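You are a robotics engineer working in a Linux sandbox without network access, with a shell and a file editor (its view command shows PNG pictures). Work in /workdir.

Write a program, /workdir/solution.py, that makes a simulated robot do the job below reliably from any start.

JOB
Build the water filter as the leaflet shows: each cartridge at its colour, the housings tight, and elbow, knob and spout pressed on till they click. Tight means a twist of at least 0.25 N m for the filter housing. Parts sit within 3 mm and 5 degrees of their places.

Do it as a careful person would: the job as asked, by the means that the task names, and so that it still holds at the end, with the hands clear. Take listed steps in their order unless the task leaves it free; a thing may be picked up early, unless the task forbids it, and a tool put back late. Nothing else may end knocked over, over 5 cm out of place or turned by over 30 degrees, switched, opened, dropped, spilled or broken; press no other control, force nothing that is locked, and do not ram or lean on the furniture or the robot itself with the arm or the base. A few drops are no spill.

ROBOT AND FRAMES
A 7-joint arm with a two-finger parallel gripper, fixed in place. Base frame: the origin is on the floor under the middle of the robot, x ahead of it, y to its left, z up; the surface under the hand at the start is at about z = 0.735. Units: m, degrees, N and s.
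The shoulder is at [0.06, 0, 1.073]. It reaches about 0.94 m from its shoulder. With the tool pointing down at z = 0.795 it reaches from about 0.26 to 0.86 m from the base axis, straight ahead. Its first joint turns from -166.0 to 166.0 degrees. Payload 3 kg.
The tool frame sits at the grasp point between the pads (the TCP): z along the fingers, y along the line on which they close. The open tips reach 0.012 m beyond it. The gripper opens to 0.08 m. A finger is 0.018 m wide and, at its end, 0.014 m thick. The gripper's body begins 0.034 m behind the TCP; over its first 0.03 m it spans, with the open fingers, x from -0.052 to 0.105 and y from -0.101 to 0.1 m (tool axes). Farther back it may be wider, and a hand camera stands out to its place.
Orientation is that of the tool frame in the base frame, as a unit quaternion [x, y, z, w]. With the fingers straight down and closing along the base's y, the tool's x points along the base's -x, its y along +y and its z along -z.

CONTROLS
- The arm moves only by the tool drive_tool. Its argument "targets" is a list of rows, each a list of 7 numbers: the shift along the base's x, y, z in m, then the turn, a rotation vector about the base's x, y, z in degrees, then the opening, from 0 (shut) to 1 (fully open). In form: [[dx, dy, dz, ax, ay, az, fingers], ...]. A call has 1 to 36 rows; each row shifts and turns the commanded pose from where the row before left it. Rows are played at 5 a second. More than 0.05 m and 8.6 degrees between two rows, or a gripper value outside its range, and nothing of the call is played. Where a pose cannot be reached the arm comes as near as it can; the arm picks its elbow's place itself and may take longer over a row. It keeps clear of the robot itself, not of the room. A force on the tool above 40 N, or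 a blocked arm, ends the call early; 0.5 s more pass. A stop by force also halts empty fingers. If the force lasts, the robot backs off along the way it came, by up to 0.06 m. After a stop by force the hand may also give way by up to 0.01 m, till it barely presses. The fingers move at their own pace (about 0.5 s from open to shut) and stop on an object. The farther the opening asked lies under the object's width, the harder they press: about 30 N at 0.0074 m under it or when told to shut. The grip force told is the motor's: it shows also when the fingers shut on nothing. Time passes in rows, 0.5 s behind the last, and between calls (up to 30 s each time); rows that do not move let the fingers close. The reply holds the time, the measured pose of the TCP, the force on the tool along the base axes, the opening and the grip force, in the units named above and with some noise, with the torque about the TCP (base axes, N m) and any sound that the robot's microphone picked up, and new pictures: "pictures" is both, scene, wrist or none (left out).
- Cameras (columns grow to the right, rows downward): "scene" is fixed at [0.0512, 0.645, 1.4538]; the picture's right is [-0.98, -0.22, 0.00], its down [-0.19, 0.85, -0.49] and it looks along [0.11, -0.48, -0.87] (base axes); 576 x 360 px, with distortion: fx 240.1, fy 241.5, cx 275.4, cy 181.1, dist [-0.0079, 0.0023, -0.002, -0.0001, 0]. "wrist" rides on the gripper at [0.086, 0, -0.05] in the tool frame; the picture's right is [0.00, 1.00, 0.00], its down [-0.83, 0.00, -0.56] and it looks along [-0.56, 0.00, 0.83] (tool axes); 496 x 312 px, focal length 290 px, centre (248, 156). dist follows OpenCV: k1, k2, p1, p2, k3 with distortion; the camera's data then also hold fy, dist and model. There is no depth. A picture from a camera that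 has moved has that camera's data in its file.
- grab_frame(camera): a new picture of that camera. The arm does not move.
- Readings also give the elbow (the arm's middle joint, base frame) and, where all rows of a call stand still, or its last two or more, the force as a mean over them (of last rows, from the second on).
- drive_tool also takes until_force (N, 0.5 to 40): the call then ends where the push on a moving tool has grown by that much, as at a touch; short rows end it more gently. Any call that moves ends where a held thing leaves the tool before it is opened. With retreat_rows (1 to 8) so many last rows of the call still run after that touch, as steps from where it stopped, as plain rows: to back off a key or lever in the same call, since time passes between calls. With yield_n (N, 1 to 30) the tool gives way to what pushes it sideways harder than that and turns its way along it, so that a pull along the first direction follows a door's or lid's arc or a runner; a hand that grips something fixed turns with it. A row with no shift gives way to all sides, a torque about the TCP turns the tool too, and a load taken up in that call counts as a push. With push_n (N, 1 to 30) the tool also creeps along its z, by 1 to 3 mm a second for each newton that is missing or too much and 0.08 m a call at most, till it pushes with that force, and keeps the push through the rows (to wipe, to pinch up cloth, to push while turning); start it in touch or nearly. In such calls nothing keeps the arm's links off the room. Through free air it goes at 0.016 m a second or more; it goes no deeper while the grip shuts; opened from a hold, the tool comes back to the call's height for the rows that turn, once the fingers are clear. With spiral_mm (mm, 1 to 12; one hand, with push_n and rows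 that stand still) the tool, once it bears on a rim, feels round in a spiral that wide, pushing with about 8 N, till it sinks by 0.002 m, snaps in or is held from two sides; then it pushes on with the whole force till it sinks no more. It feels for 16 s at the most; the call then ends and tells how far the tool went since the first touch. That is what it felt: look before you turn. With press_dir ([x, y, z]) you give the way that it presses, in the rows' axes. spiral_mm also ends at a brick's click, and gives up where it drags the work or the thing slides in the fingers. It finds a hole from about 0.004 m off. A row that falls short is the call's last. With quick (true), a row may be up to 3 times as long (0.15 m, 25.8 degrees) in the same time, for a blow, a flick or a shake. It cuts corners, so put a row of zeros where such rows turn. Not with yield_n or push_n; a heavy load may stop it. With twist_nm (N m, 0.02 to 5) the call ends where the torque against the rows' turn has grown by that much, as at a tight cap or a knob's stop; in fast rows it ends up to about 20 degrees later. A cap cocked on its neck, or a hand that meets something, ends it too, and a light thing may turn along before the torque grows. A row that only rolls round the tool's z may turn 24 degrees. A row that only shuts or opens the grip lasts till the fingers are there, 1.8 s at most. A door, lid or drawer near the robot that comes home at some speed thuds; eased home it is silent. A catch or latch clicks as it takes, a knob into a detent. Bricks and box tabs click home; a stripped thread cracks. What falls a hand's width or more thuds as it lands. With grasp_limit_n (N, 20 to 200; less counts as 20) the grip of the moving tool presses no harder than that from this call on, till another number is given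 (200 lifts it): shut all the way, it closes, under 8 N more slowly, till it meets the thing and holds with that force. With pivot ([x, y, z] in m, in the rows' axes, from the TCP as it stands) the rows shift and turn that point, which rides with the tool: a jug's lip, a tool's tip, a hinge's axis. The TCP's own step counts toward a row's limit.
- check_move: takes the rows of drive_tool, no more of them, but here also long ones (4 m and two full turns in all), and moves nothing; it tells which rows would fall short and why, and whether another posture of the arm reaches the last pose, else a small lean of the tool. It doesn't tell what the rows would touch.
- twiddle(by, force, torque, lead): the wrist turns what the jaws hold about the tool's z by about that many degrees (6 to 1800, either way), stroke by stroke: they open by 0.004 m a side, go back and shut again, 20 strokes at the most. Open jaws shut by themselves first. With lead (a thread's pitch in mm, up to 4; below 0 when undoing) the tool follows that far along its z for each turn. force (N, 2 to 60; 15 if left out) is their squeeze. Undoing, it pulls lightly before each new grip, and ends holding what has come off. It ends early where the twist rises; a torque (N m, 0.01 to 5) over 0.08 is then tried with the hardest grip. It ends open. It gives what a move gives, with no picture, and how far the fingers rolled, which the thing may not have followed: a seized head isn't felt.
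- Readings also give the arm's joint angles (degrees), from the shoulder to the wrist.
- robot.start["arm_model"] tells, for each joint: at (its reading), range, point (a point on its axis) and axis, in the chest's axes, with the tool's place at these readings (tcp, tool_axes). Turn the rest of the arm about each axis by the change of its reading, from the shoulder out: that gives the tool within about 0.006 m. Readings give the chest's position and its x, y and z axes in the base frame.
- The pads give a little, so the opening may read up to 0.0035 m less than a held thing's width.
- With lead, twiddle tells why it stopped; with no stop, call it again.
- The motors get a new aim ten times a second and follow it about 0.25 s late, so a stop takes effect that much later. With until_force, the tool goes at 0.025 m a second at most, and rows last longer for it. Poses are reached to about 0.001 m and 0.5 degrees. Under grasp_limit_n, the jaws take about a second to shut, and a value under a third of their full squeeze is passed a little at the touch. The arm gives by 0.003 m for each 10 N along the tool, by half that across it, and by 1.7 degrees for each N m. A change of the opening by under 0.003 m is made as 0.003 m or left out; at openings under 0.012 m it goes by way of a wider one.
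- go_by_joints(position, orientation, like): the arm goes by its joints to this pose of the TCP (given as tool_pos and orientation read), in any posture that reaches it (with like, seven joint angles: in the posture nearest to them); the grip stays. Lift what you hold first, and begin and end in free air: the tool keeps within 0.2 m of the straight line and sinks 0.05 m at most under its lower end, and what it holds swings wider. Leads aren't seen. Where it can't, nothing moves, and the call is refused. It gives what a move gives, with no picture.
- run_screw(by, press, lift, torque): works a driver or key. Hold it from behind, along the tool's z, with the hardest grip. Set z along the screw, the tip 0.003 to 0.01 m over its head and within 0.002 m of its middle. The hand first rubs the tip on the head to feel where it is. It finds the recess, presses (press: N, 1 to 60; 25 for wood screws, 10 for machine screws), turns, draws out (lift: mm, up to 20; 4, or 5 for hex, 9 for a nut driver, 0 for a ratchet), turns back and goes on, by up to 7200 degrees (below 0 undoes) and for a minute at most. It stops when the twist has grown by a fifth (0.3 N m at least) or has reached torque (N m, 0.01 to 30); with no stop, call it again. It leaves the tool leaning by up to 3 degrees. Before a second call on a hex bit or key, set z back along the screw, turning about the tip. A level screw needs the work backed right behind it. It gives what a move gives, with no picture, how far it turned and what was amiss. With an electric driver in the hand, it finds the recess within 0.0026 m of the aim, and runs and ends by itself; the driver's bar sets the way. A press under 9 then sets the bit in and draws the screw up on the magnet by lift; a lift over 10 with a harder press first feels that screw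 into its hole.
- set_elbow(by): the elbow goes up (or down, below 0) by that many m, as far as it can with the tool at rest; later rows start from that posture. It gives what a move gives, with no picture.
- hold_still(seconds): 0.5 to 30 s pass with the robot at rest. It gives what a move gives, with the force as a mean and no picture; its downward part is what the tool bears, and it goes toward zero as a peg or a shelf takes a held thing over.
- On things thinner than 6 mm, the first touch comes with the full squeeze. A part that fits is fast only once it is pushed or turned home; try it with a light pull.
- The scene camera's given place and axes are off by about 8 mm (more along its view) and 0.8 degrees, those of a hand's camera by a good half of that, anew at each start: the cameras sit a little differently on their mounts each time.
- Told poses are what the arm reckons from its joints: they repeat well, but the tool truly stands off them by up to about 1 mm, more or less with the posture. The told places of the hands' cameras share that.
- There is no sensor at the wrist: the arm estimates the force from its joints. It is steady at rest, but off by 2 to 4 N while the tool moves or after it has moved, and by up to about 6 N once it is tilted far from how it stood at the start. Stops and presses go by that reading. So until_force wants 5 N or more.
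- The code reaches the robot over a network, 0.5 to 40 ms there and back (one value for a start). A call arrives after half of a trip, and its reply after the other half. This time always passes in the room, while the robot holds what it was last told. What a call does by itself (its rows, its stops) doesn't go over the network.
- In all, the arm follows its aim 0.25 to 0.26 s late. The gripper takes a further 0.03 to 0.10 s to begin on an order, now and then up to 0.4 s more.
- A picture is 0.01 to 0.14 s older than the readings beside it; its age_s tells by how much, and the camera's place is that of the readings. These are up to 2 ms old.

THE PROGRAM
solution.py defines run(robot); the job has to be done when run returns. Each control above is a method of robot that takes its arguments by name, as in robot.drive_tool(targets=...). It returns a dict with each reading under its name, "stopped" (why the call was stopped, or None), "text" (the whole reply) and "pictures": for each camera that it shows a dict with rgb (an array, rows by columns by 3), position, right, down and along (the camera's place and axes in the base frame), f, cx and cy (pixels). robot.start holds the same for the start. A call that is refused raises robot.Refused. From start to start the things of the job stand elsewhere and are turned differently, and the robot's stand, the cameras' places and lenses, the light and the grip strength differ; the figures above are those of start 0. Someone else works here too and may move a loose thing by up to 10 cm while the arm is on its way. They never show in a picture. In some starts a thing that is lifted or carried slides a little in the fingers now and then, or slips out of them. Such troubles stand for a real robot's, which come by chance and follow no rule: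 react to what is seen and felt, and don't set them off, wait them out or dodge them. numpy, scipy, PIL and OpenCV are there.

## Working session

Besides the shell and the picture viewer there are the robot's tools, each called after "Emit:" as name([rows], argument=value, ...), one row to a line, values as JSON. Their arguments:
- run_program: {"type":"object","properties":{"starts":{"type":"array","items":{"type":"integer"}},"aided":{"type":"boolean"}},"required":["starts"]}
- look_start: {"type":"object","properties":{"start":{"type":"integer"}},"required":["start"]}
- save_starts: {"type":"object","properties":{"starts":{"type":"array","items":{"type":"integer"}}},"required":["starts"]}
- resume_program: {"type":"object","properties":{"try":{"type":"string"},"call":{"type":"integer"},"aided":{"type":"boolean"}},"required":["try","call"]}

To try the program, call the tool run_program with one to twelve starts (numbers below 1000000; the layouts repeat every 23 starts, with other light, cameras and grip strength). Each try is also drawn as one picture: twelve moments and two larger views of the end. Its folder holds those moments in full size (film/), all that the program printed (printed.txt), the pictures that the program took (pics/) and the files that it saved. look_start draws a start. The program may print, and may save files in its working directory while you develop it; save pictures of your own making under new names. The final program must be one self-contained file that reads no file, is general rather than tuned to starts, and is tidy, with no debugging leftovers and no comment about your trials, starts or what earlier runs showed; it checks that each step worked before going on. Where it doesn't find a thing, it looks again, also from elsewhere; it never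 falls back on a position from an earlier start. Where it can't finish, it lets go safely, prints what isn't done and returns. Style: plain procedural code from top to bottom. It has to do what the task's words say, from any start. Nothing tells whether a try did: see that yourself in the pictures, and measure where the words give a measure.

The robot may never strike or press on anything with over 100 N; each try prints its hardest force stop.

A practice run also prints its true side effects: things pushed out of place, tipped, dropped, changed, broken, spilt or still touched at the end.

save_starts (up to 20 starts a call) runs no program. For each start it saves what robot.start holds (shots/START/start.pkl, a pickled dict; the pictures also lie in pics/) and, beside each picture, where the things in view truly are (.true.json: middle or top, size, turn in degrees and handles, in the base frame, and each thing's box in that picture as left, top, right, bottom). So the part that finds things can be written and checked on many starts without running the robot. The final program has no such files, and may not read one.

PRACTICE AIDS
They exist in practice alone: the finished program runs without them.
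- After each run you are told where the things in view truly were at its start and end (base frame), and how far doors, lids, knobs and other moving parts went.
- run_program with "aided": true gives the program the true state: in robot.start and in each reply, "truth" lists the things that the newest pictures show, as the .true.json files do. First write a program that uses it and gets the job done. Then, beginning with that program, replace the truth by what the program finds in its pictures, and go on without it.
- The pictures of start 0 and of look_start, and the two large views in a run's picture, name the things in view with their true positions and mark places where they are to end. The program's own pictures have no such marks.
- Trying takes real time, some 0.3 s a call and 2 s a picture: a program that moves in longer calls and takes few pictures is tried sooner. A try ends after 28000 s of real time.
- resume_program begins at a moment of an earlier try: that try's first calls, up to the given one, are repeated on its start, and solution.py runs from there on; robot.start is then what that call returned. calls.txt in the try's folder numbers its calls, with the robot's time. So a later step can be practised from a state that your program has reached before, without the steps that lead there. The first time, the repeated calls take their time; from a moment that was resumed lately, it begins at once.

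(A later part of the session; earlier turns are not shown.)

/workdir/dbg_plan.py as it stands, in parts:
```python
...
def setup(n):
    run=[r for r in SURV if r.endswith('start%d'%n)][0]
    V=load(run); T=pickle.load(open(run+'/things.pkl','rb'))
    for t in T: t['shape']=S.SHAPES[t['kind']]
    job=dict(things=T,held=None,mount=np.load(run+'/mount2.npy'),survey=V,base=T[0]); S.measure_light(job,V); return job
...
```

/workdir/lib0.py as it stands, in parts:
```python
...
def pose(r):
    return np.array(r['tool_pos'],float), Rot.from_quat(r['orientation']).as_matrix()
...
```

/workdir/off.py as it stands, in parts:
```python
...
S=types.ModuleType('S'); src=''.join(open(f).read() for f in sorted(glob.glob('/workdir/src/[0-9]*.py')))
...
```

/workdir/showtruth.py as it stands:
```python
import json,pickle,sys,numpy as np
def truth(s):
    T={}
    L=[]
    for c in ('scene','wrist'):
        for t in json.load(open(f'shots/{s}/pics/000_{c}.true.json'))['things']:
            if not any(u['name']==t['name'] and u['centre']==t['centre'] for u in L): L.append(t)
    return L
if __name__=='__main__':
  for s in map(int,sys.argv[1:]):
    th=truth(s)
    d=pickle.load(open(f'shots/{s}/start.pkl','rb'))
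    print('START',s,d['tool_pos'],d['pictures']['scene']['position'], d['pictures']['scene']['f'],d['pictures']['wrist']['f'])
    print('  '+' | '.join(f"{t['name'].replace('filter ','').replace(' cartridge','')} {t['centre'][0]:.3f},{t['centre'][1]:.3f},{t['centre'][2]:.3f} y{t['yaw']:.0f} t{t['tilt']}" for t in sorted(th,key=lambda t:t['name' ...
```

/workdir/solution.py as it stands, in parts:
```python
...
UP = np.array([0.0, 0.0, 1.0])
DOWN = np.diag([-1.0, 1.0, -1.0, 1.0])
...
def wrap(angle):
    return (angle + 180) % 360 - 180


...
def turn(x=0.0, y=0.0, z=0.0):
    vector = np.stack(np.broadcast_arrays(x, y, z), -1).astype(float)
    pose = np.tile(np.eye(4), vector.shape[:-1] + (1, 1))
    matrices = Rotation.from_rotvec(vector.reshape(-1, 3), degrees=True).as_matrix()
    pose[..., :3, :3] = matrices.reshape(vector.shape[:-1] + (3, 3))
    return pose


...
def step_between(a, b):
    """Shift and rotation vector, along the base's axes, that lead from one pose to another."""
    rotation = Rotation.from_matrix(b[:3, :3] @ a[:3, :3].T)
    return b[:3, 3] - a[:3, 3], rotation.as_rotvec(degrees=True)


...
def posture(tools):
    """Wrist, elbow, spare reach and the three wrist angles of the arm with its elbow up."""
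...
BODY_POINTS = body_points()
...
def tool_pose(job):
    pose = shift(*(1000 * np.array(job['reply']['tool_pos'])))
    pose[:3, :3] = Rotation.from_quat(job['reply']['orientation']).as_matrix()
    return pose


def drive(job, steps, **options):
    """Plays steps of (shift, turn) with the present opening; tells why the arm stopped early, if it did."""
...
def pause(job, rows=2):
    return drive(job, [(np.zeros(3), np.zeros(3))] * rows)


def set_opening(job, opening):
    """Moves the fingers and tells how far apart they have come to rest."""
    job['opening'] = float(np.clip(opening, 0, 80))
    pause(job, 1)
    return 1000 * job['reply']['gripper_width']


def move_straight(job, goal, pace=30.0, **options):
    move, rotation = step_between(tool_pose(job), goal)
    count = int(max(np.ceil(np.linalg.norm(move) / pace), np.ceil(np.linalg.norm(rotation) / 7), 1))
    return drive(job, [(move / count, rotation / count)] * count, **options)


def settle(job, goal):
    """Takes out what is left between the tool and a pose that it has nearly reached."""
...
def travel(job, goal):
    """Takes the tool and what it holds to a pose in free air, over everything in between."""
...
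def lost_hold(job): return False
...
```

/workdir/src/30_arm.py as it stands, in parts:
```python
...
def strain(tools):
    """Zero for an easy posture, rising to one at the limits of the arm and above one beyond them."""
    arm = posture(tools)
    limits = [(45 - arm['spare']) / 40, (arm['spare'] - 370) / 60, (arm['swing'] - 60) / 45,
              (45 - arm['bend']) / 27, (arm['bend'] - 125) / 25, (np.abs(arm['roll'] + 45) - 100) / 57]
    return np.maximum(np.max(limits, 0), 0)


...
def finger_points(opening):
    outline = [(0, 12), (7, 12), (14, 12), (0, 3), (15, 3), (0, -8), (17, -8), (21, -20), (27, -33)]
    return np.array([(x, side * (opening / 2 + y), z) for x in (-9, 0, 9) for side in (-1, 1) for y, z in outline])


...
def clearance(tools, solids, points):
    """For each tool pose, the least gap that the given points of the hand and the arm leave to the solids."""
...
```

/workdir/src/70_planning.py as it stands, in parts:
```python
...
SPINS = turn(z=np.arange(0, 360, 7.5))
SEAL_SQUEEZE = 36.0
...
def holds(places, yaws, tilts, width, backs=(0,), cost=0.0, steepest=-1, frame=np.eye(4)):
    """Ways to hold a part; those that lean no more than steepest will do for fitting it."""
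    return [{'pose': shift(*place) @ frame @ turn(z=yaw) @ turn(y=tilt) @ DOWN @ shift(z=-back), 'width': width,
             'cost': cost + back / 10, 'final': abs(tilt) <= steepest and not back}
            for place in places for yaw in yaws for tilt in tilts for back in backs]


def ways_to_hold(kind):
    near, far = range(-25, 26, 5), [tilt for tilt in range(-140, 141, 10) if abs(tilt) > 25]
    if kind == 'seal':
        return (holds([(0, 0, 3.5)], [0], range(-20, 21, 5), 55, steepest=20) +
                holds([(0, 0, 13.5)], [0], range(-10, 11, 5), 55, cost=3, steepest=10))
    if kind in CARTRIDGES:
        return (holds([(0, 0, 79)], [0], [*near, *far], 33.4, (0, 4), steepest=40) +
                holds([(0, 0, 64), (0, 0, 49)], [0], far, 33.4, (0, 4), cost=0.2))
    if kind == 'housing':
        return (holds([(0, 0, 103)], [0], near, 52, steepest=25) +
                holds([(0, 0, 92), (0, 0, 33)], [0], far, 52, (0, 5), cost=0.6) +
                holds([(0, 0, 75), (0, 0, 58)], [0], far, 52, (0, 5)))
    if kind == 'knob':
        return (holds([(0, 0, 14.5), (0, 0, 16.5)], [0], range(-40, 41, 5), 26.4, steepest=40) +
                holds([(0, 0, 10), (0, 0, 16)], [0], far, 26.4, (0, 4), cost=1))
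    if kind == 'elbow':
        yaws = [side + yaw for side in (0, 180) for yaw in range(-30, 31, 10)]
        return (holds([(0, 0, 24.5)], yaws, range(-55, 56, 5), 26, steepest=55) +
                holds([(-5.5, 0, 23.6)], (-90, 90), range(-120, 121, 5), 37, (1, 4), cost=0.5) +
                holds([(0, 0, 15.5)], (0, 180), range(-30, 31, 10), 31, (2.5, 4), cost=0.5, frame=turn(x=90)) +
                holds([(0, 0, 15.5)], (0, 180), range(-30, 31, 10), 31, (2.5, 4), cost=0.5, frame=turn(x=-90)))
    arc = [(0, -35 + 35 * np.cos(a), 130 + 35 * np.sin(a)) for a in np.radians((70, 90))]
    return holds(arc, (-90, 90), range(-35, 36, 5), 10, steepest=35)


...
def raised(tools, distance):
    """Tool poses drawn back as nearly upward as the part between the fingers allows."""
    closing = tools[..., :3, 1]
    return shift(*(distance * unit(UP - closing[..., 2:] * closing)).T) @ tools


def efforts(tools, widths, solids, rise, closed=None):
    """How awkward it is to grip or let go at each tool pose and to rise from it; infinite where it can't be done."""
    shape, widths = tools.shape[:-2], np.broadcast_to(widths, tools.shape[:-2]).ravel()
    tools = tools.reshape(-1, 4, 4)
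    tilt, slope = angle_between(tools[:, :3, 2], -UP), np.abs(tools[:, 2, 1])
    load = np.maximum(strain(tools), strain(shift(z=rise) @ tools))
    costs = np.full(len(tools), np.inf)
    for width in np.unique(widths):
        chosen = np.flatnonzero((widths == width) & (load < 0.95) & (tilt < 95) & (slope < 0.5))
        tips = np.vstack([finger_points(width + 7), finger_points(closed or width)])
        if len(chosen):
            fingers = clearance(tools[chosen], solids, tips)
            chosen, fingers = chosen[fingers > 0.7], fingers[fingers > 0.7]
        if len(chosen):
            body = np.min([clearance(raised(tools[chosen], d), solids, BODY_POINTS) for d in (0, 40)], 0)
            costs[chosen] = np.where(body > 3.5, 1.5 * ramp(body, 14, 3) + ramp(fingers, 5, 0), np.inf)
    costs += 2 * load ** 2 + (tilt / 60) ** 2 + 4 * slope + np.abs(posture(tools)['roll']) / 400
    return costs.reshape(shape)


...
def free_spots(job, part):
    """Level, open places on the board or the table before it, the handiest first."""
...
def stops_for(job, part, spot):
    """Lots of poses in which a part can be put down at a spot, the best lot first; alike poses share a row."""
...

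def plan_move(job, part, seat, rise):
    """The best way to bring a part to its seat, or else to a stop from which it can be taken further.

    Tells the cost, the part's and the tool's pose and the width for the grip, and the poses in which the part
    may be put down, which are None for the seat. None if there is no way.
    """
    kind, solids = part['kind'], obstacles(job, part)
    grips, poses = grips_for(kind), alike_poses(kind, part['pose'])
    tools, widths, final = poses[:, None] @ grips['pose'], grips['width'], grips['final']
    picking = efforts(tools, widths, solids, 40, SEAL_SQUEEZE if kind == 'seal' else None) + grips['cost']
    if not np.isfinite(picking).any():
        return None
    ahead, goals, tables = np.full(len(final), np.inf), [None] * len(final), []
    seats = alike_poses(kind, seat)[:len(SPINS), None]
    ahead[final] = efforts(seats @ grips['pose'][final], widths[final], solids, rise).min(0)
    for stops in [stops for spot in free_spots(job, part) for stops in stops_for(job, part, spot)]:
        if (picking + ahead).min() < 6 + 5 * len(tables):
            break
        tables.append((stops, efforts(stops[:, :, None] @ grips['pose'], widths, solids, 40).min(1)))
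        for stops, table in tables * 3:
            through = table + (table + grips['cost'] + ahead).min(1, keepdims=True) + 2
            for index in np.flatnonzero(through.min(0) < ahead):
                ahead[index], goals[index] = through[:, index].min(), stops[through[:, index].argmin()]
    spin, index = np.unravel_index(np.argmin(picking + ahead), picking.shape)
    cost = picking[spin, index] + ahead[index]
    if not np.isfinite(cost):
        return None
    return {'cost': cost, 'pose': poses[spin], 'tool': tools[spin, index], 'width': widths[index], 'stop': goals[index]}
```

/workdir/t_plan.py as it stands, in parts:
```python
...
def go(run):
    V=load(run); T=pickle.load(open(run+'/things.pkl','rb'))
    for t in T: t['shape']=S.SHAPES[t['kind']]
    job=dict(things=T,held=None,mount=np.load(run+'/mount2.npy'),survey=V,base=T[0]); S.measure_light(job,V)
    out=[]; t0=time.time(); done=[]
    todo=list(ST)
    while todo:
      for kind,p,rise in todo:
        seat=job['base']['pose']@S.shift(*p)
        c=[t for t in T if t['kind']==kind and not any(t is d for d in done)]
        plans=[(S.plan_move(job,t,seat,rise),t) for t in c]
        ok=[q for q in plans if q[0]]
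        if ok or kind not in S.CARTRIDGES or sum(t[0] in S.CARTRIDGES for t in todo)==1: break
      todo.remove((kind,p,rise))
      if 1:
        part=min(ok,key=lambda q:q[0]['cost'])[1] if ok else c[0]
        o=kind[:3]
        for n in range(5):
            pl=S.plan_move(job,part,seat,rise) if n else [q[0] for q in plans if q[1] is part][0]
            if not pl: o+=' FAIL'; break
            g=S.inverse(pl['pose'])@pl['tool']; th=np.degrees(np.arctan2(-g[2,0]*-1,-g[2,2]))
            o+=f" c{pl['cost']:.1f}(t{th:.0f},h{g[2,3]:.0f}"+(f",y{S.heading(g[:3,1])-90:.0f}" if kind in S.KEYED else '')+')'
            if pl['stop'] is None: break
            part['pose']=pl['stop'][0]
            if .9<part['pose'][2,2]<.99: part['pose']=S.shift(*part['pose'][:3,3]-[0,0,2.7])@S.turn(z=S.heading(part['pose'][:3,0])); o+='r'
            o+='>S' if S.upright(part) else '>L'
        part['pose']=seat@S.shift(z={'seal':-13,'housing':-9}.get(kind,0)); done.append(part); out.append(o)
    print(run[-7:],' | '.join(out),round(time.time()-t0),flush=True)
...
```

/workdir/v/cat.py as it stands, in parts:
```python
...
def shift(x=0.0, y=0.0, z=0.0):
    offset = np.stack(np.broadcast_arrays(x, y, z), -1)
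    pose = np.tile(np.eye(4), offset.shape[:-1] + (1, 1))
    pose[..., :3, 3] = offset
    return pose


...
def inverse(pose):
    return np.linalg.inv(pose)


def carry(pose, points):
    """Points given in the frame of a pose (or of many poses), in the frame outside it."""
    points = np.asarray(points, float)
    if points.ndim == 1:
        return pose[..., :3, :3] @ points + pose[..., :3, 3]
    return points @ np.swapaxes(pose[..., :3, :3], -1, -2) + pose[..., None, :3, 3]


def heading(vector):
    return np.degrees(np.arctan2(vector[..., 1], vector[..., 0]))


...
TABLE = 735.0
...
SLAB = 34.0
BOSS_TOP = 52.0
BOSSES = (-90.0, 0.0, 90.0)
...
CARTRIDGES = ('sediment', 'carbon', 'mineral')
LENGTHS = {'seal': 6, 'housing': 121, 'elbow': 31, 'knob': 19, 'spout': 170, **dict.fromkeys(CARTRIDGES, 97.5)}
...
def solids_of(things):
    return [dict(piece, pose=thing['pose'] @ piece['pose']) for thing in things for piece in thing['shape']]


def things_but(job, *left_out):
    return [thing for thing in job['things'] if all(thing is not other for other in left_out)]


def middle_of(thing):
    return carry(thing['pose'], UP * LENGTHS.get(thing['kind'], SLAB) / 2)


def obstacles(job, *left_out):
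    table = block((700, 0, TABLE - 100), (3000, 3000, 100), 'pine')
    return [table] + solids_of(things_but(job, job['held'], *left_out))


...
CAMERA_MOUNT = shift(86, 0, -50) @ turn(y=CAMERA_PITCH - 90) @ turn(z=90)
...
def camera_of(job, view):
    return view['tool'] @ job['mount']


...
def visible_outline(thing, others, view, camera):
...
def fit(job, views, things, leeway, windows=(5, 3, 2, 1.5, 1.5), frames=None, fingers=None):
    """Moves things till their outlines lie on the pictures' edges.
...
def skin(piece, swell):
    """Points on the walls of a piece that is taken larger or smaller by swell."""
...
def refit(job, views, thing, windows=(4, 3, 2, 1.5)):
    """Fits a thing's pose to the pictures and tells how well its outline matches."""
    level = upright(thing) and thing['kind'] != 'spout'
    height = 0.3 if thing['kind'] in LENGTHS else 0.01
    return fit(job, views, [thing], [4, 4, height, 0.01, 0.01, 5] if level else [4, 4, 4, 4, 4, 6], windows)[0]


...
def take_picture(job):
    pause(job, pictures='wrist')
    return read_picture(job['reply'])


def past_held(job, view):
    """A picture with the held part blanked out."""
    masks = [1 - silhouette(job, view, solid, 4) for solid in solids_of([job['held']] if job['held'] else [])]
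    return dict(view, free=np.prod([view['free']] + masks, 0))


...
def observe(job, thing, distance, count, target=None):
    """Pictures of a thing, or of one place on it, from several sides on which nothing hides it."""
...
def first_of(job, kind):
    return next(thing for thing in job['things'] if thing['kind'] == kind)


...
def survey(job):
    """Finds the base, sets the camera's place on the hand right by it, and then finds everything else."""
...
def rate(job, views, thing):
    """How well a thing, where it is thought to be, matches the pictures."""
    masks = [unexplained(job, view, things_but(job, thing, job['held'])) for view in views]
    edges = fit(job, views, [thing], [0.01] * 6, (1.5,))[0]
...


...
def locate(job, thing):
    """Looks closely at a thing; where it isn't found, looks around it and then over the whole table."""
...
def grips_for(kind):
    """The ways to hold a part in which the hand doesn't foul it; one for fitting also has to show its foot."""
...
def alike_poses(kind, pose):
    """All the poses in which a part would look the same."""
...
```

```bash
cd /workdir && cat > dbg2.py <<'E'
from dbg_plan import *
from showtruth import truth
job=setup(13); a=S.first_of(job,'mineral'); b=S.first_of(job,'sediment'); L=S.inverse(a['pose'])@b['pose']; print(L[:3,3],L[:3,2],S.carry(L,[0,0,97.5]), a['pose'][:3,3],a['pose'][:3,2])
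for n in (0,9,10,13,16,19,22):
    print(n,[(t['name'][:3],t['centre'],t['yaw'],t['tilt']) for t in truth(n) if 'cartr' in t['name']])
job=setup(0); h=max([t for t in job['things'] if t['kind']=='housing'],key=lambda t:np.linalg.norm(t['pose'][:2,3])); print(h['pose'][:3,3],h['pose'][:3,2],S.heading(h['pose'][:3,3]-S.SHOULDER),S.heading(h['pose'][:3,2]))
job['things']=[t for t in job['things'] if t['kind']!='housing']
g=S.grips_for('housing'); tools=S.alike_poses('housing',h['pose'])[:,None]@g['pose']; sol=S.obstacles(job)
th=np.degrees(np.arctan2(g['pose'][:,2,0],-g['pose'][:,2,2]))
st=np.maximum(S.strain(tools),S.strain(S.shift(z=40)@tools)); sl=np.abs(tools[...,2,1]); up=tools[...,2,2]<0
for i,j in zip(*np.nonzero((st<1.0)&(sl<.5)&up)):
    t=tools[i,j][None]; f=S.clearance(t,sol,S.finger_points(59))[0]; b=S.clearance(t,sol,S.BODY_POINTS)[0]
    if f>-3 and b>-5: print(round(th[j]),g['pose'][j,:3,3],'slope',round(sl[i,j],2),round(st[i,j],2),round(f,1),round(b,1))
E
python3 dbg2.py
```

```text
[ -6.79 -50.8    9.01] [ 0.01 -0.    1.  ] [ -6.15 -50.9  106.5 ] [886.84 -14.02 752.66] [-0.62  0.79 -0.01]
0 [('sed', [0.898, 0.206, 0.784], -104.0, 0), ('car', [0.741, 0.231, 0.796], 53.0, 0), ('min', [0.697, 0.049, 0.751], 136.0, 90)]
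9 [('sed', [0.893, 0.038, 0.752], 39.0, 90), ('car', [0.575, 0.089, 0.752], -45.0, 90), ('min', [0.819, -0.032, 0.751], 46.0, 90)]
10 [('sed', [0.862, 0.162, 0.751], 44.0, 90), ('car', [0.541, 0.151, 0.751], 135.0, 90), ('min', [0.714, 0.175, 0.796], 26.0, 0)]
13 [('sed', [0.891, 0.062, 0.751], 22.0, 90), ('car', [0.737, 0.156, 0.796], -83.0, 0), ('min', [0.856, 0.023, 0.752], -142.0, 90)]
16 [('sed', [0.929, 0.111, 0.751], 44.0, 90), ('car', [0.699, 0.128, 0.784], 31.0, 0), ('min', [0.808, 0.03, 0.784], 141.0, 0)]
19 [('sed', [0.955, 0.115, 0.784], 109.0, 0), ('car', [0.829, 0.177, 0.796], 115.0, 0), ('min', [0.815, -0.049, 0.752], -44.0, 90)]
22 [('sed', [0.859, 0.082, 0.752], -142.0, 90), ('car', [0.628, 0.123, 0.784], -73.0, 0), ('min', [0.793, 0.063, 0.784], 18.0, 0)]
[449.33 724.78 773.61] [0.51 0.86 0.  ] 61.7566437009385 59.47607099029386
```

```bash
cd /workdir && python3 - <<'E'
def sub(f,a,b):
    s=open(f).read(); assert a in s,(f,a); open(f,'w').write(s.replace(a,b,1))
sub('src/70_planning.py',"""                holds([(0, 0, 92), (0, 0, 33)], [0], far, 52, (0, 5), cost=0.6) +
""","""                holds([(0, 0, 92), (0, 0, 33)], [0], far, 52, (0, 5), cost=0.6) +
                holds([(0, 0, 11)], [0], [tilt for tilt in far if abs(tilt) > 90], 57, (0, 5), cost=1) +
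""")
sub('src/70_planning.py',"holds([(0, 0, 64), (0, 0, 49)], [0], far, 33.4, (0, 4), cost=0.2))","holds([(0, 0, 64), (0, 0, 49), (0, 0, 18)], [0], far, 33.4, (0, 4), cost=0.2))")
E
cat > dbg2.py <<'E'
from dbg_plan import *
job=setup(13); h=S.first_of(job,'mineral')
g=S.grips_for('mineral'); tools=S.alike_poses('mineral',h['pose'])[:,None]@g['pose']; sol=S.obstacles(job,h,S.first_of(job,'carbon'))
th=np.degrees(np.arctan2(g['pose'][:,2,0],-g['pose'][:,2,2]))
st=np.maximum(S.strain(tools),S.strain(S.shift(z=40)@tools)); sl=np.abs(tools[...,2,1]); up=tools[...,2,2]<0
for i,j in zip(*np.nonzero((st<1.1)&(sl<.5)&up)):
    t=tools[i,j][None]; f=S.clearance(t,sol,S.finger_points(40.4))[0]; b=S.clearance(t,sol,S.BODY_POINTS)[0]; n=S.clearance(t,S.solids_of([S.first_of(job,'sediment')]),S.finger_points(40.4))[0]
    if f>-2 and b>0: print(round(th[j]),g['pose'][j,:3,3],'slope',round(sl[i,j],2),round(st[i,j],2),round(f,1),round(n,1),round(b,1))
E
python3 dbg2.py | head -30; python3 t_plan.py 0
```

```text
60 [ 3.46  0.   81.  ] slope 0.0 0.67 -1.9 -1.9 1.5
70 [ 3.76  0.   80.37] slope 0.0 0.4 -1.2 -1.2 14.0
80 [ 0.  0. 79.] slope 0.0 0.23 -1.7 -1.7 14.0
80 [ 3.94  0.   79.69] slope 0.0 0.2 -1.2 -1.2 17.9
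90 [ 0.  0. 79.] slope 0.0 0.64 -1.0 -1.0 17.0
90 [ 4.  0. 79.] slope 0.0 0.63 -1.2 -1.2 21.0
60 [ 3.46  0.   66.  ] slope 0.0 0.63 -1.9 -1.9 1.7
70 [ 3.76  0.   65.37] slope 0.0 0.37 -1.2 -1.2 12.4
80 [ 0.  0. 64.] slope 0.0 0.43 -1.7 -1.7 13.9
80 [ 3.94  0.   64.69] slope 0.0 0.4 -1.2 -1.2 17.8
90 [ 0.  0. 64.] slope 0.0 0.86 -1.0 -1.0 16.9
90 [ 4.  0. 64.] slope 0.0 0.84 -1.2 -1.2 20.9
60 [ 3.46  0.   51.  ] slope 0.0 0.59 -1.9 -1.9 1.8
70 [ 3.76  0.   50.37] slope 0.0 0.33 -1.2 -1.2 12.3
80 [ 0.  0. 49.] slope 0.0 0.63 -1.8 -1.8 13.8
80 [ 3.94  0.   49.69] slope 0.0 0.6 -1.2 -1.2 17.7
90 [ 0.  0. 49.] slope 0.0 1.07 -1.1 -1.1 16.8
90 [ 4.  0. 49.] slope 0.0 1.06 -1.2 -1.2 20.8
70 [ 3.76  0.   19.37] slope 0.0 0.67 -1.2 -1.2 12.1
80 [ 0.  0. 18.] slope 0.0 1.07 -1.9 -1.9 13.5
80 [ 3.94  0.   18.69] slope 0.0 1.04 -1.2 -1.2 17.5
-110 [-3.76  0.   77.63] slope 0.26 0.81 -2.0 -1.8 19.6
-100 [-3.94  0.   78.31] slope 0.26 0.22 -1.5 -1.5 24.8
-90 [-4.  0. 79.] slope 0.26 0.41 -1.1 -1.1 27.8
-80 [-3.94  0.   79.69] slope 0.26 0.81 -1.5 -1.5 24.4
-110 [-3.76  0.   62.63] slope 0.26 1.04 -1.9 -1.8 19.7
-100 [-3.94  0.   63.31] slope 0.26 0.45 -1.5 -1.5 24.9
-90 [-4.  0. 64.] slope 0.26 0.33 -1.1 -1.1 27.9
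-80 [-3.94  0.   64.69] slope 0.26 0.75 -1.5 -1.5 24.5
-70 [-3.76  0.   65.37] slope 0.26 0.98 -1.9 -1.8 19.2
_start0 sea c1.7(t-0,h4) | sea c1.9(t-0,h4) | sea c2.1(t-5,h4) | sed c1.7(t-30,h79) | car c0.1(t-5,h79) | min c4.5(t-60,h81)>S c0.4(t15,h79) | hou c0.1(t-5,h103) | hou c4.8(t90,h75)>S c0.4(t10,h103) | hou c9.9(t-110,h9)>L c5.2(t-50,h95)>S c0.4(t15,h103) | elb c3.9(t15,h24,y-190)>S c1.7(t50,h24,y-160) | kno c3.5(t-15,h16) | spo c0.4(t-15,h165,y90) 23
```

```bash
cd /workdir && python3 - <<'E'
def sub(f,a,b):
    s=open(f).read(); assert a in s,(f,a); open(f,'w').write(s.replace(a,b,1))
sub('src/70_planning.py',"def efforts(",'''def in_the_way(job, part):
    """What the hand has to miss when it grips a part; lying parts count as thinner, since they roll aside."""
    rolling = [thing for thing in things_but(job, part) if thing['kind'] in LENGTHS and abs(thing['pose'][2, 2]) < 0.3]
    thinner = [dict(solid, half=(solid['half'][0] - 2.5, solid['half'][1])) for solid in solids_of(rolling)]
    return obstacles(job, part, *rolling) + thinner


def efforts(''')
sub('src/70_planning.py',"kind, solids = part['kind'], obstacles(job, part)","kind, solids = part['kind'], in_the_way(job, part)")
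s=open('src/70_planning.py').read()
a=s.index('def plan_move')
s=s[:a]+'''def plan_move(job, part, seat, rise):
    """The best way to bring a part to its seat, or else to a stop from which it can be taken further; or None."""
    kind, solids = part['kind'], in_the_way(job, part)
    grips, poses = grips_for(kind), alike_poses(kind, part['pose'])
    tools, widths, final = poses[:, None] @ grips['pose'], grips['width'], grips['final']
    picking = efforts(tools, widths, solids, 40, SEAL_SQUEEZE if kind == 'seal' else None) + grips['cost']
    if not np.isfinite(picking).any():
        return None
    seats = alike_poses(kind, seat)[:len(SPINS)]
    placing = np.full((len(seats), len(final)), np.inf)
    placing[:, final] = efforts(seats[:, None] @ grips['pose'][final], widths[final], solids, rise)
    ahead, goals, direct, tables = placing.min(0), seats[placing.argmin(0)], final.copy(), []
    for stops in [stops for spot in free_spots(job, part) for stops in stops_for(job, part, spot)]:
        if (picking + ahead).min() < 6 + 5 * len(tables):
            break
        tables.append((stops, efforts(stops[:, :, None] @ grips['pose'], widths, solids, 40)))
        for stops, table in tables * 3:
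            onward = (table + grips['cost'] + ahead).min((1, 2), keepdims=True)
            through = (table + onward + 2).reshape(-1, len(final))
            better = through.min(0) < ahead
            ahead[better], direct[better] = through.min(0)[better], False
            goals[better] = stops.reshape(-1, 4, 4)[through.argmin(0)[better]]
    spin, index = np.unravel_index(np.argmin(picking + ahead), picking.shape)
    plan = {'cost': picking[spin, index] + ahead[index], 'part': part, 'pose': poses[spin], 'tool': tools[spin, index],
            'width': widths[index], 'goal': goals[index], 'direct': direct[index]}
    return plan if np.isfinite(plan['cost']) else None

'''
open('src/70_planning.py','w').write(s)
s=open('t_plan.py').read()
s=s.replace("if pl['stop'] is None: break","if pl['direct']: break").replace("pl['stop'][0]","pl['goal']")
open('t_plan.py','w').write(s)
E
cat > src/80_handling.py <<'E'

# ---------------------------------------------------------------------------- handling parts

TOUCH = 7.0


def lowest_point(part):
    return min(skin(piece, 0.01)[:, 2].min() for piece in solids_of([part]))


def opening_for(job, part, tool, width):
    """The widest opening around a part that the things next to it leave room for."""
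    solids, plays = in_the_way(job, part), (22, 16, 11, 7)
    rooms = [clearance(tool[None], solids, finger_points(width + play))[0] for play in plays]
    return width + next(play for play, room in zip(plays, rooms) if room >= min(rooms[-1] - 0.5, 7))


def standoff(job, part, tool):
    """How far the tool has to be raised for the fingers to pass well over a part."""
    top = max(skin(piece, 0.01)[:, 2].max() for piece in solids_of([part]))
    return max(top - carry(tool, finger_points(job['opening']))[:, 2].min(), 0) + 18


def still_there(job, part):
    """Checks in a new picture, if the part is in view, that it hasn't been moved."""
    view, others, seen = take_picture(job), dict(job, things=things_but(job, part)), dict(part)
    if len(visible_outline(part, obstacles(job, part), view, camera_of(job, view))[0]) < 20:
        print('   still_there: not in view')  # DEBUG
        return True
    edges = refit(others, [view], seen, (7, 5, 3, 2))
    print('   still_there', round(edges, 2), round(rate(others, [view], seen), 2), middle_of(seen) - middle_of(part))  # DEBUG
    return rate(others, [view], seen) > 0.06 and np.linalg.norm(middle_of(seen) - middle_of(part)) < 5


def let_go(job):
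    """Opens the fingers and draws the hand up from the part."""
    part, job['held'] = job['held'], None
    set_opening(job, opening_for(job, part, tool_pose(job), job['width']))
    move_straight(job, raised(tool_pose(job), standoff(job, part, tool_pose(job))), pace=12)


def pick_up(job, plan):
    """Grips a part as planned and lifts it; tells whether it is then held."""
    part, tool, width = plan['part'], plan['tool'], plan['width']
    set_opening(job, opening_for(job, part, tool, width))
    above = raised(tool, standoff(job, part, tool))
    if not travel(job, above) or not still_there(job, part):
        return False
    move_straight(job, tool, pace=4, until_force=TOUCH)
    if np.linalg.norm(tool_pose(job)[:3, 3] - tool[:3, 3]) > 2.5:
        print('   pick_up: touched early', tool_pose(job)[:3, 3] - tool[:3, 3], job['reply']['contact_force'])  # DEBUG
        move_straight(job, above, pace=12)
        return False
    grip = inverse(tool_pose(job)) @ plan['pose']
    set_opening(job, width + 1)
    reached = set_opening(job, SEAL_SQUEEZE if part['kind'] == 'seal' else 0)
    print('   gripped', round(reached, 1), job['reply']['gripper_force'])  # DEBUG
    job.update(held=part, grip=grip, width=width)
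    if lost_hold(job) or reached > width + 4:
        let_go(job)
        return False
    lift = plan['pose'][:3, 2] if part['kind'] == 'spout' else UP
    move_straight(job, shift(*32 * lift) @ tool_pose(job), pace=8)
    return not lost_hold(job)


def measure_grip(job, view):
    """Takes from a picture how the held part really sits between the fingers; tells how far it had slid."""
    part, tool = job['held'], view['tool']
    part['pose'] = before = tool @ job['grip']
    edges = fit(job, [view], [part], [2, 0.3, 2, 0.3, 2, 0.3], (8, 6, 4, 3, 2), [tool])[0]
    print('   measure_grip', round(edges, 2), *step_between(inverse(tool) @ before, inverse(tool) @ part['pose']))  # DEBUG
    job['grip'] = inverse(tool) @ part['pose']
    return edges


def tool_for(job, pose, height=0.0):
    """The tool pose that holds the part at a height over a pose."""
    return shift(z=height) @ pose @ inverse(job['grip'])


def lower(job, goal, height, force=TOUCH, pace=2.0):
    """Lowers the held part towards a height over a pose till it touches; tells the height that it got to."""
    move_straight(job, tool_for(job, goal, height), pace=pace, until_force=force)
    print('   lower', round(job['held']['pose'][2, 3] - goal[2, 3], 1), job['held']['pose'][:2, 3] - goal[:2, 3], job['reply']['contact_force'], (job['reply']['stopped'] or '')[:150])  # DEBUG
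    return job['held']['pose'][2, 3] - goal[2, 3]


def put_down(job, goal):
    """Sets the held part down at a free place and lets go of it; tells whether that worked."""
    if not travel(job, tool_for(job, goal, 35)):
        return False
    measure_grip(job, take_picture(job))
    if not travel(job, tool_for(job, goal, 30)):
        return False
    lower(job, goal, 8, pace=5)
    lower(job, goal, -8)
    if lost_hold(job) or not job['reply']['stopped']:
        return False
    let_go(job)
    return True


def put_aside(job):
    """Frees the hand: sets the held part down at a free place, or else right below where it is."""
    part = job['held']
    for stops in [stops for spot in free_spots(job, part) for stops in stops_for(job, part, spot)]:
        goals = stops.reshape(-1, 4, 4)
        costs = efforts(goals @ inverse(job['grip']), job['width'], obstacles(job), 35)
        if lost_hold(job) or np.isfinite(costs.min()) and put_down(job, goals[np.argmin(costs)]):
            break
    if job['held'] and not lost_hold(job):
        move_straight(job, shift(z=TABLE - lowest_point(part) - 5) @ tool_pose(job), pace=3, until_force=TOUCH)
    if job['held']:
        let_go(job)

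E
cat > src/85_fitting.py <<'E'

# ---------------------------------------------------------------------------- fitting parts to the base

SEAT_HEIGHTS = {'seal': SLAB, 'housing': 40.0, 'elbow': SLAB, 'knob': SLAB, 'spout': SLAB, **dict.fromkeys(CARTRIDGES, BOSS_TOP)}
# Heights of a part's foot over its seat: where it is checked on the way down, where it has entered, where it is aimed.
WAYS_DOWN = {'seal': ((54, 28), 14.5, 10.5), 'housing': ((122, 22), 14, 5), 'elbow': ((23,), 9.5, -2),
             'knob': ((20,), 7, -2), 'spout': ((28,), 13, -2), **dict.fromkeys(CARTRIDGES, ((32,), 5, -4))}
PRESS = 30.0
THREAD_PITCH, THREAD_TURNS, TIGHT = 3.0, 3.0, 0.45


def check_base(job, views):
    """Refines the base's pose from pictures; tells whether they show it where it was thought to be."""
    base = job['base']
    before = base['pose']
    edges = fit(job, views, [base], [1, 1, 0.2, 0.01, 0.01, 0.3], (5, 3, 2, 1.5))[0]
    print('   check_base', round(edges, 2), *step_between(before, base['pose']))  # DEBUG
    if edges < 0.3:
        base['pose'] = before
    return edges >= 0.3


def reachable(job, tool):
    points = np.vstack([BODY_POINTS, finger_points(job['width'])])
    return strain(tool) < 1.1 and clearance(tool[None], obstacles(job), points)[0] > -1


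def feel_in(job, goal, entered, aim):
    """Lowers the held part onto its stub, trying places close by if it lands on the rim; tells where it went in."""
    offsets = [(0, 0)] + [radius * np.array([np.cos(a), np.sin(a)]) for radius, count in ((1.5, 6), (3, 10))
                          for a in np.linspace(0, 2 * np.pi, count, endpoint=False)]
    for offset in offsets:
        trial = shift(*offset) @ goal
        height = job['held']['pose'][2, 3] - goal[2, 3]
        settle(job, tool_for(job, trial, height))
        height = lower(job, trial, aim)
        if lost_hold(job):
            break
        if height < entered:
            return trial
        move_straight(job, tool_for(job, trial, height + 3))
    return None


def press_home(job, goal):
    """Presses the held part down till it clicks."""
    for force in (PRESS - 8, PRESS, PRESS + 7):
        if 'snap' not in job['sounds'] and not lost_hold(job):
            lower(job, goal, -14, force, pace=1.0)
    return 'snap' in job['sounds']


def insert(job, goal):
    """Brings the held part down onto its seat, checking the grip and the base on the way; tells whether it is on."""
    base, kind = job['base'], job['held']['kind']
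    seat = inverse(base['pose']) @ goal
    (hover, *closer), entered, aim = WAYS_DOWN[kind]
    if not travel(job, tool_for(job, goal, hover)):
        return False
    for height in (hover, *closer):
        if height < hover and lower(job, goal, height, pace=4) > height + 3 or lost_hold(job):
            return False
        view = take_picture(job)
        if kind != 'seal' or height < hover:
            measure_grip(job, view)
        check_base(job, [past_held(job, view)])
        goal = base['pose'] @ seat
        if not reachable(job, tool_for(job, goal, max(aim, 0))):
            print('   insert: not reachable')  # DEBUG
            return False
        settle(job, tool_for(job, goal, height))
    job['sounds'] = ''
    goal = feel_in(job, goal, entered, aim)
    return goal is not None and (kind not in ('elbow', 'knob', 'spout') or press_home(job, goal))


def plan_stroke(job, housing, axis):
    """The grip and the angles, from first to last, of the longest stroke with which a housing can be turned."""
    angles, tilts = np.arange(0, -720, -5), np.arange(-24, 25, 4)
    grips = shift(z=103) @ turn(y=tilts) @ DOWN
    costs = efforts((axis @ turn(z=angles[:72]))[:, None] @ grips, 56, obstacles(job, housing), 10)
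    strokes = []
    for grip, tilt, column in zip(grips, tilts, np.tile(costs, (2, 1)).T):
        for first in range(72):
            count = min(np.argmax(np.r_[column[first:], np.inf] > 2.6), 29)
            rolls = posture(axis @ turn(z=angles[first:first + max(count, 1)]) @ grip)['roll']
            if count > 4 and np.abs(np.diff(rolls)).max() < 30:
                strokes.append((5 * count - 2 * abs(tilt) - 20 * column[first:first + count].mean(), grip,
                                angles[first], angles[first + count - 1]))
    return max(strokes, key=lambda stroke: stroke[0])[1:] if strokes else None


def turn_about_upright(job, angle, pace, rise=0.0, **options):
    """Turns the tool about the upright through the grip; tells how far it turned."""
    before, count = tool_pose(job), int(np.ceil(abs(angle) / pace))
    drive(job, [(UP * rise / count, UP * angle / count)] * count, **options)
    return step_between(before, tool_pose(job))[1][2]


def screw_tight(job, housing, seat):
    """Screws a housing down stroke by stroke till it takes the twist asked for; tells whether it does."""
    axis = job['base']['pose'] @ seat
    stroke = plan_stroke(job, housing, axis)
    if stroke is None:
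        return False
    grip, first, last = stroke
    print('   stroke', first, last, grip[:3, 2])  # DEBUG
    turned, tight = 0.0, False
    set_opening(job, 62)
    if not travel(job, shift(z=60) @ axis @ turn(z=first) @ grip):
        return False
    while not tight and turned < 360 * (THREAD_TURNS + 2):
        left = max(360 * THREAD_TURNS - turned, 0)
        start = shift(z=left * THREAD_PITCH / 360) @ axis @ turn(z=first) @ grip
        far = np.linalg.norm(start[:3, 3] - tool_pose(job)[:3, 3]) > 10
        move_straight(job, start, **({'pace': 5, 'until_force': TOUCH} if far else {}))
        if not settle(job, start) or abs(set_opening(job, 0) - 52) > 4:
            break
        pause(job, 3)
        rest = job['reply']['torque'][2]
        done = turn_about_upright(job, last - first, 7 if left > first - last + 120 else 2.5,
                                  (last - first) * THREAD_PITCH / 360, twist_nm=TIGHT)
        turned -= done
        stopped = job['reply']['stopped']
        print('   turned', round(turned), 'torque', rest, job['reply']['torque'], job['reply']['contact_force'], (stopped or '')[:200])  # DEBUG
        tight = bool(stopped) and abs(job['reply']['torque'][2] - rest) > 0.3
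        set_opening(job, 62)
        if not tight and abs(done) > 1:
            turn_about_upright(job, -done, 8)
    set_opening(job, 62)
    move_straight(job, shift(z=50) @ tool_pose(job), pace=12)
    return tight


def seated(job, part, seat):
    """Looks whether a part sits at its seat, and leaves it with the pose in which it is seen."""
    base = job['base']
    part['pose'] = base['pose'] @ seat
    views = observe(job, part, 280, 2, carry(part['pose'], UP * min(LENGTHS[part['kind']] / 2, 40)))
    check_base(job, views)
    part['pose'] = place = base['pose'] @ seat
    edges = fit(job, views, [part], [2, 2, 4, 2, 2, 4], (6, 4, 3, 2, 1.5), [place])[0]
    move, rotation = step_between(place, part['pose'])
    print('   seated', round(edges, 2), round(rate(job, views, part), 2), move, rotation)  # DEBUG
    return True


def join_base(job, part, seat):
    """From now on a fitted part counts as a piece of the base."""
    firm = part['kind'] in ('housing', 'knob', 'elbow')
    pieces = [dict(piece, pose=seat @ piece['pose'], edges=piece['edges'] * firm) for piece in part['shape']]
    job['base']['shape'] = job['base']['shape'] + pieces
    job['things'] = things_but(job, part)

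E
cat > src/90_run.py <<'E'

# ---------------------------------------------------------------------------- the job

STEPS = ([('seal', x, 0) for x in BOSSES], [(kind, x, 0) for kind, x in zip(CARTRIDGES, BOSSES)],
         [('housing', x, 0) for x in BOSSES], [('elbow', -157, 0)], [('knob', 157, -27)], [('spout', 157, 24)])


def seat_of(task):
    kind, x, y = task
    return shift(x, y, SEAT_HEIGHTS[kind])


def plan_task(job, task, part):
    (hover, *_), _, aim = WAYS_DOWN[task[0]]
    lowest = max(aim + 2.5, 0)
    plan = plan_move(job, part, job['base']['pose'] @ seat_of(task) @ shift(z=lowest), hover - lowest)
    if plan and plan['direct']:
        plan['goal'] = shift(z=-lowest) @ plan['goal']
    return plan


def easiest(job, tasks):
    """Of the tasks left in a step and the loose parts for them, the pair that is easiest to do now."""
    firsts = {task[0]: task for task in reversed(tasks)}
    pairs = [(firsts[thing['kind']], thing) for thing in job['things'] if thing['kind'] in firsts]
    plans = [plan_task(job, *pair) for pair in pairs]
    return pairs[np.argmin([(plan['cost'] if plan else 100) + 50 * pair[1].get('failures', 0) for plan, pair in zip(plans, pairs)])]


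def install(job, task, part):
    """Finds a part, takes it to its seat by way of any stops that it needs, and checks it there."""
    seat = seat_of(task)
    for _ in range(6):
        plan = plan_task(job, task, part) if locate(job, part) else None
        show_plan(job, task, part, plan)  # DEBUG
        if plan is None:
            return False
        if pick_up(job, plan):
            if not plan['direct']:
                put_down(job, plan['goal'])
            elif insert(job, plan['goal']):
                let_go(job)
                if (task[0] != 'housing' or screw_tight(job, part, seat)) and seated(job, part, seat):
                    join_base(job, part, seat)
                    return True
        if job['held']:
            move_straight(job, shift(z=40) @ tool_pose(job), pace=10)
            put_aside(job)
    return False


def build(job):
    """Does the steps in their order; tells what is left undone."""
    if not survey(job):
        return [task for step in STEPS for task in step]
    for number, step in enumerate(STEPS):
        tasks, failures = list(step), 0
        while tasks and failures < 4:
            task, part = easiest(job, tasks)
            if install(job, task, part):
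                tasks.remove(task)
            else:
                part['failures'] = part.get('failures', 0) + 1
                failures += 1
        if tasks:
            return tasks + [task for later in STEPS[number + 1:] for task in later]
    return []


def run(robot):
    job = {'robot': robot, 'reply': robot.start, 'opening': 80.0, 'held': None, 'sounds': '', 'mount': CAMERA_MOUNT,
           'things': []}
    home = tool_pose(job)
    left = build(job)
    set_opening(job, 80)
    travel(job, home)
    if left:
        print('Not done:', ', '.join(kind for kind, _, _ in left))
    else:
        print('The water filter is built.')
E
cat >> src/dev.py <<'E'
_KIND={'filter base':'base','housing seal':'seal','sediment cartridge':'sediment','carbon cartridge':'carbon','mineral cartridge':'mineral','filter housing':'housing','spout':'spout','tap knob':'knob','inlet elbow':'elbow','seal rest':'rest','walnut pastry board':'board','spout stand':'stand'}
_MID={'base':(0,0,36),'seal':(0,0,3),'sediment':(0,0,49),'carbon':(0,0,49),'mineral':(0,0,49),'housing':(0,0,61),'spout':(0,-31,85.5),'knob':(0,0,9.5),'elbow':(-5.5,0,16)}
def _err(th):
    T=[t for l in SPY.log[-3:] for t in l['truth'] if _KIND.get(t['name'])==th['kind']]
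    if not T: return ''
    c=carry(th['pose'],_MID[th['kind']]); t=min(T[::-1],key=lambda t:np.linalg.norm(np.array(t['centre'])*1000-c))
    return f"err {c-np.array(t['centre'])*1000} yaw {wrap(heading(th['pose'][:3,0])-t['yaw']):.1f}"
def show_plan(job, task, part, plan):
    s=f"[{SPY.n} p{len(SPY.log)}] {task} at {middle_of(part).round()} {_err(part)} "
    if plan:
        g=inverse(plan['pose'])@plan['tool']
        s+=f"cost {plan['cost']:.1f} tilt {np.degrees(np.arctan2(g[2,0],-g[2,2])):.0f} h {g[2,3]:.0f} yaw {heading(g[:3,1])-90:.0f} "+('direct' if plan['direct'] else f"stop {plan['goal'][:3,3].round()} up {plan['goal'][2,2]:.2f}")
    print(s if plan else s+'NO PLAN')
    _pickle.dump({k:v for k,v in job.items() if k not in ('robot','reply','survey')},open(f'job{SPY.n}.pkl','wb'))
E
cat > build.sh <<'E'
#!/bin/bash
cd /workdir
case $1 in
 final) cat src/[0-9]*.py | grep -v '# DEBUG' > solution.py;;
 dev) cat src/[0-9]*.py src/dev.py > solution.py;;
 *) cat "$@" src/dev.py > solution.py;;
esac
python3 -m py_compile solution.py
E
./build.sh dev; python3 -m pyflakes solution.py 2>/dev/null; python3 t_plan.py 13
```

```text
start13 sea c1.6(t0,h4) | sea c2.1(t-5,h4) | sea c2.5(t-10,h4) | sed c6.4(t70,h79)>S c0.3(t15,h79) | car c0.2(t-5,h79) | min c4.9(t80,h79)>S c0.5(t15,h79) | hou c4.8(t90,h75)>S c0.4(t10,h103) | hou c5.4(t-50,h95)>S c0.4(t15,h103) | hou c7.7(t80,h59)>S c0.5(t15,h103) | elb c3.8(t15,h25,y-200)>S c1.6(t50,h24,y-160) | kno c3.6(t-15,h17) | spo c1.0(t-20,h165,y90) 22
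```

Emit:
run_program(starts=[2], aided=true)

```text
start 2: the program ran to its end; ended at 2039 s after 1454 calls; force stops 0; side effects: none; picture: runs/017_start2/film.png
truly, at the start (base frame, m): filter base middle [0.651, 0.495, 0.783], turned -45.0 degrees; housing seal middle [0.443, 0.511, 0.762], turned -45.0 degrees; sediment cartridge middle [0.843, 0.134, 0.784], turned -116.0 degrees; housing seal middle [0.506, 0.449, 0.762], turned -45.0 degrees; carbon cartridge middle [0.73, 0.205, 0.796], turned -114.0 degrees; housing seal middle [0.568, 0.387, 0.762], turned -45.0 degrees; mineral cartridge middle [0.68, 0.109, 0.784], turned -41.0 degrees; filter housing middle [0.366, 0.785, 0.768], turned 135.0 degrees; filter housing middle [0.421, 0.616, 0.808], turned -45.0 degrees; filter housing middle [0.321, 0.566, 0.774], turned -28.0 degrees; spout middle [0.841, 0.308, 0.845], turned -85.0 degrees; tap knob middle [0.665, 0.283, 0.756], turned -45.0 degrees; inlet elbow middle [0.63, 0.326, 0.763], turned -135.0 degrees
truly, at the end (base frame, m): filter base middle [0.651, 0.496, 0.783], turned -45.0 degrees; housing seal middle [0.651, 0.495, 0.784], turned -143.0 degrees; sediment cartridge middle [0.587, 0.559, 0.848], turned -83.0 degrees; housing seal middle [0.714, 0.432, 0.784], turned -161.0 degrees; carbon cartridge middle [0.651, 0.495, 0.848], turned -92.0 degrees; housing seal middle [0.588, 0.56, 0.784], turned -133.0 degrees; mineral cartridge middle [0.714, 0.432, 0.848], turned 105.0 degrees; filter housing middle [0.714, 0.432, 0.856], turned 21.0 degrees; filter housing middle [0.588, 0.56, 0.848], turned -62.0 degrees; filter housing middle [0.651, 0.496, 0.848], turned 65.0 degrees; spout middle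 [0.837, 0.311, 0.844], turned -90.0 degrees; tap knob middle [0.665, 0.283, 0.756], turned -45.0 degrees; inlet elbow middle [0.63, 0.326, 0.763], turned -135.0 degrees
Not done: housing, elbow, knob, spout
cpu 89 calls 1454 pictures 221 t 2038.9
```

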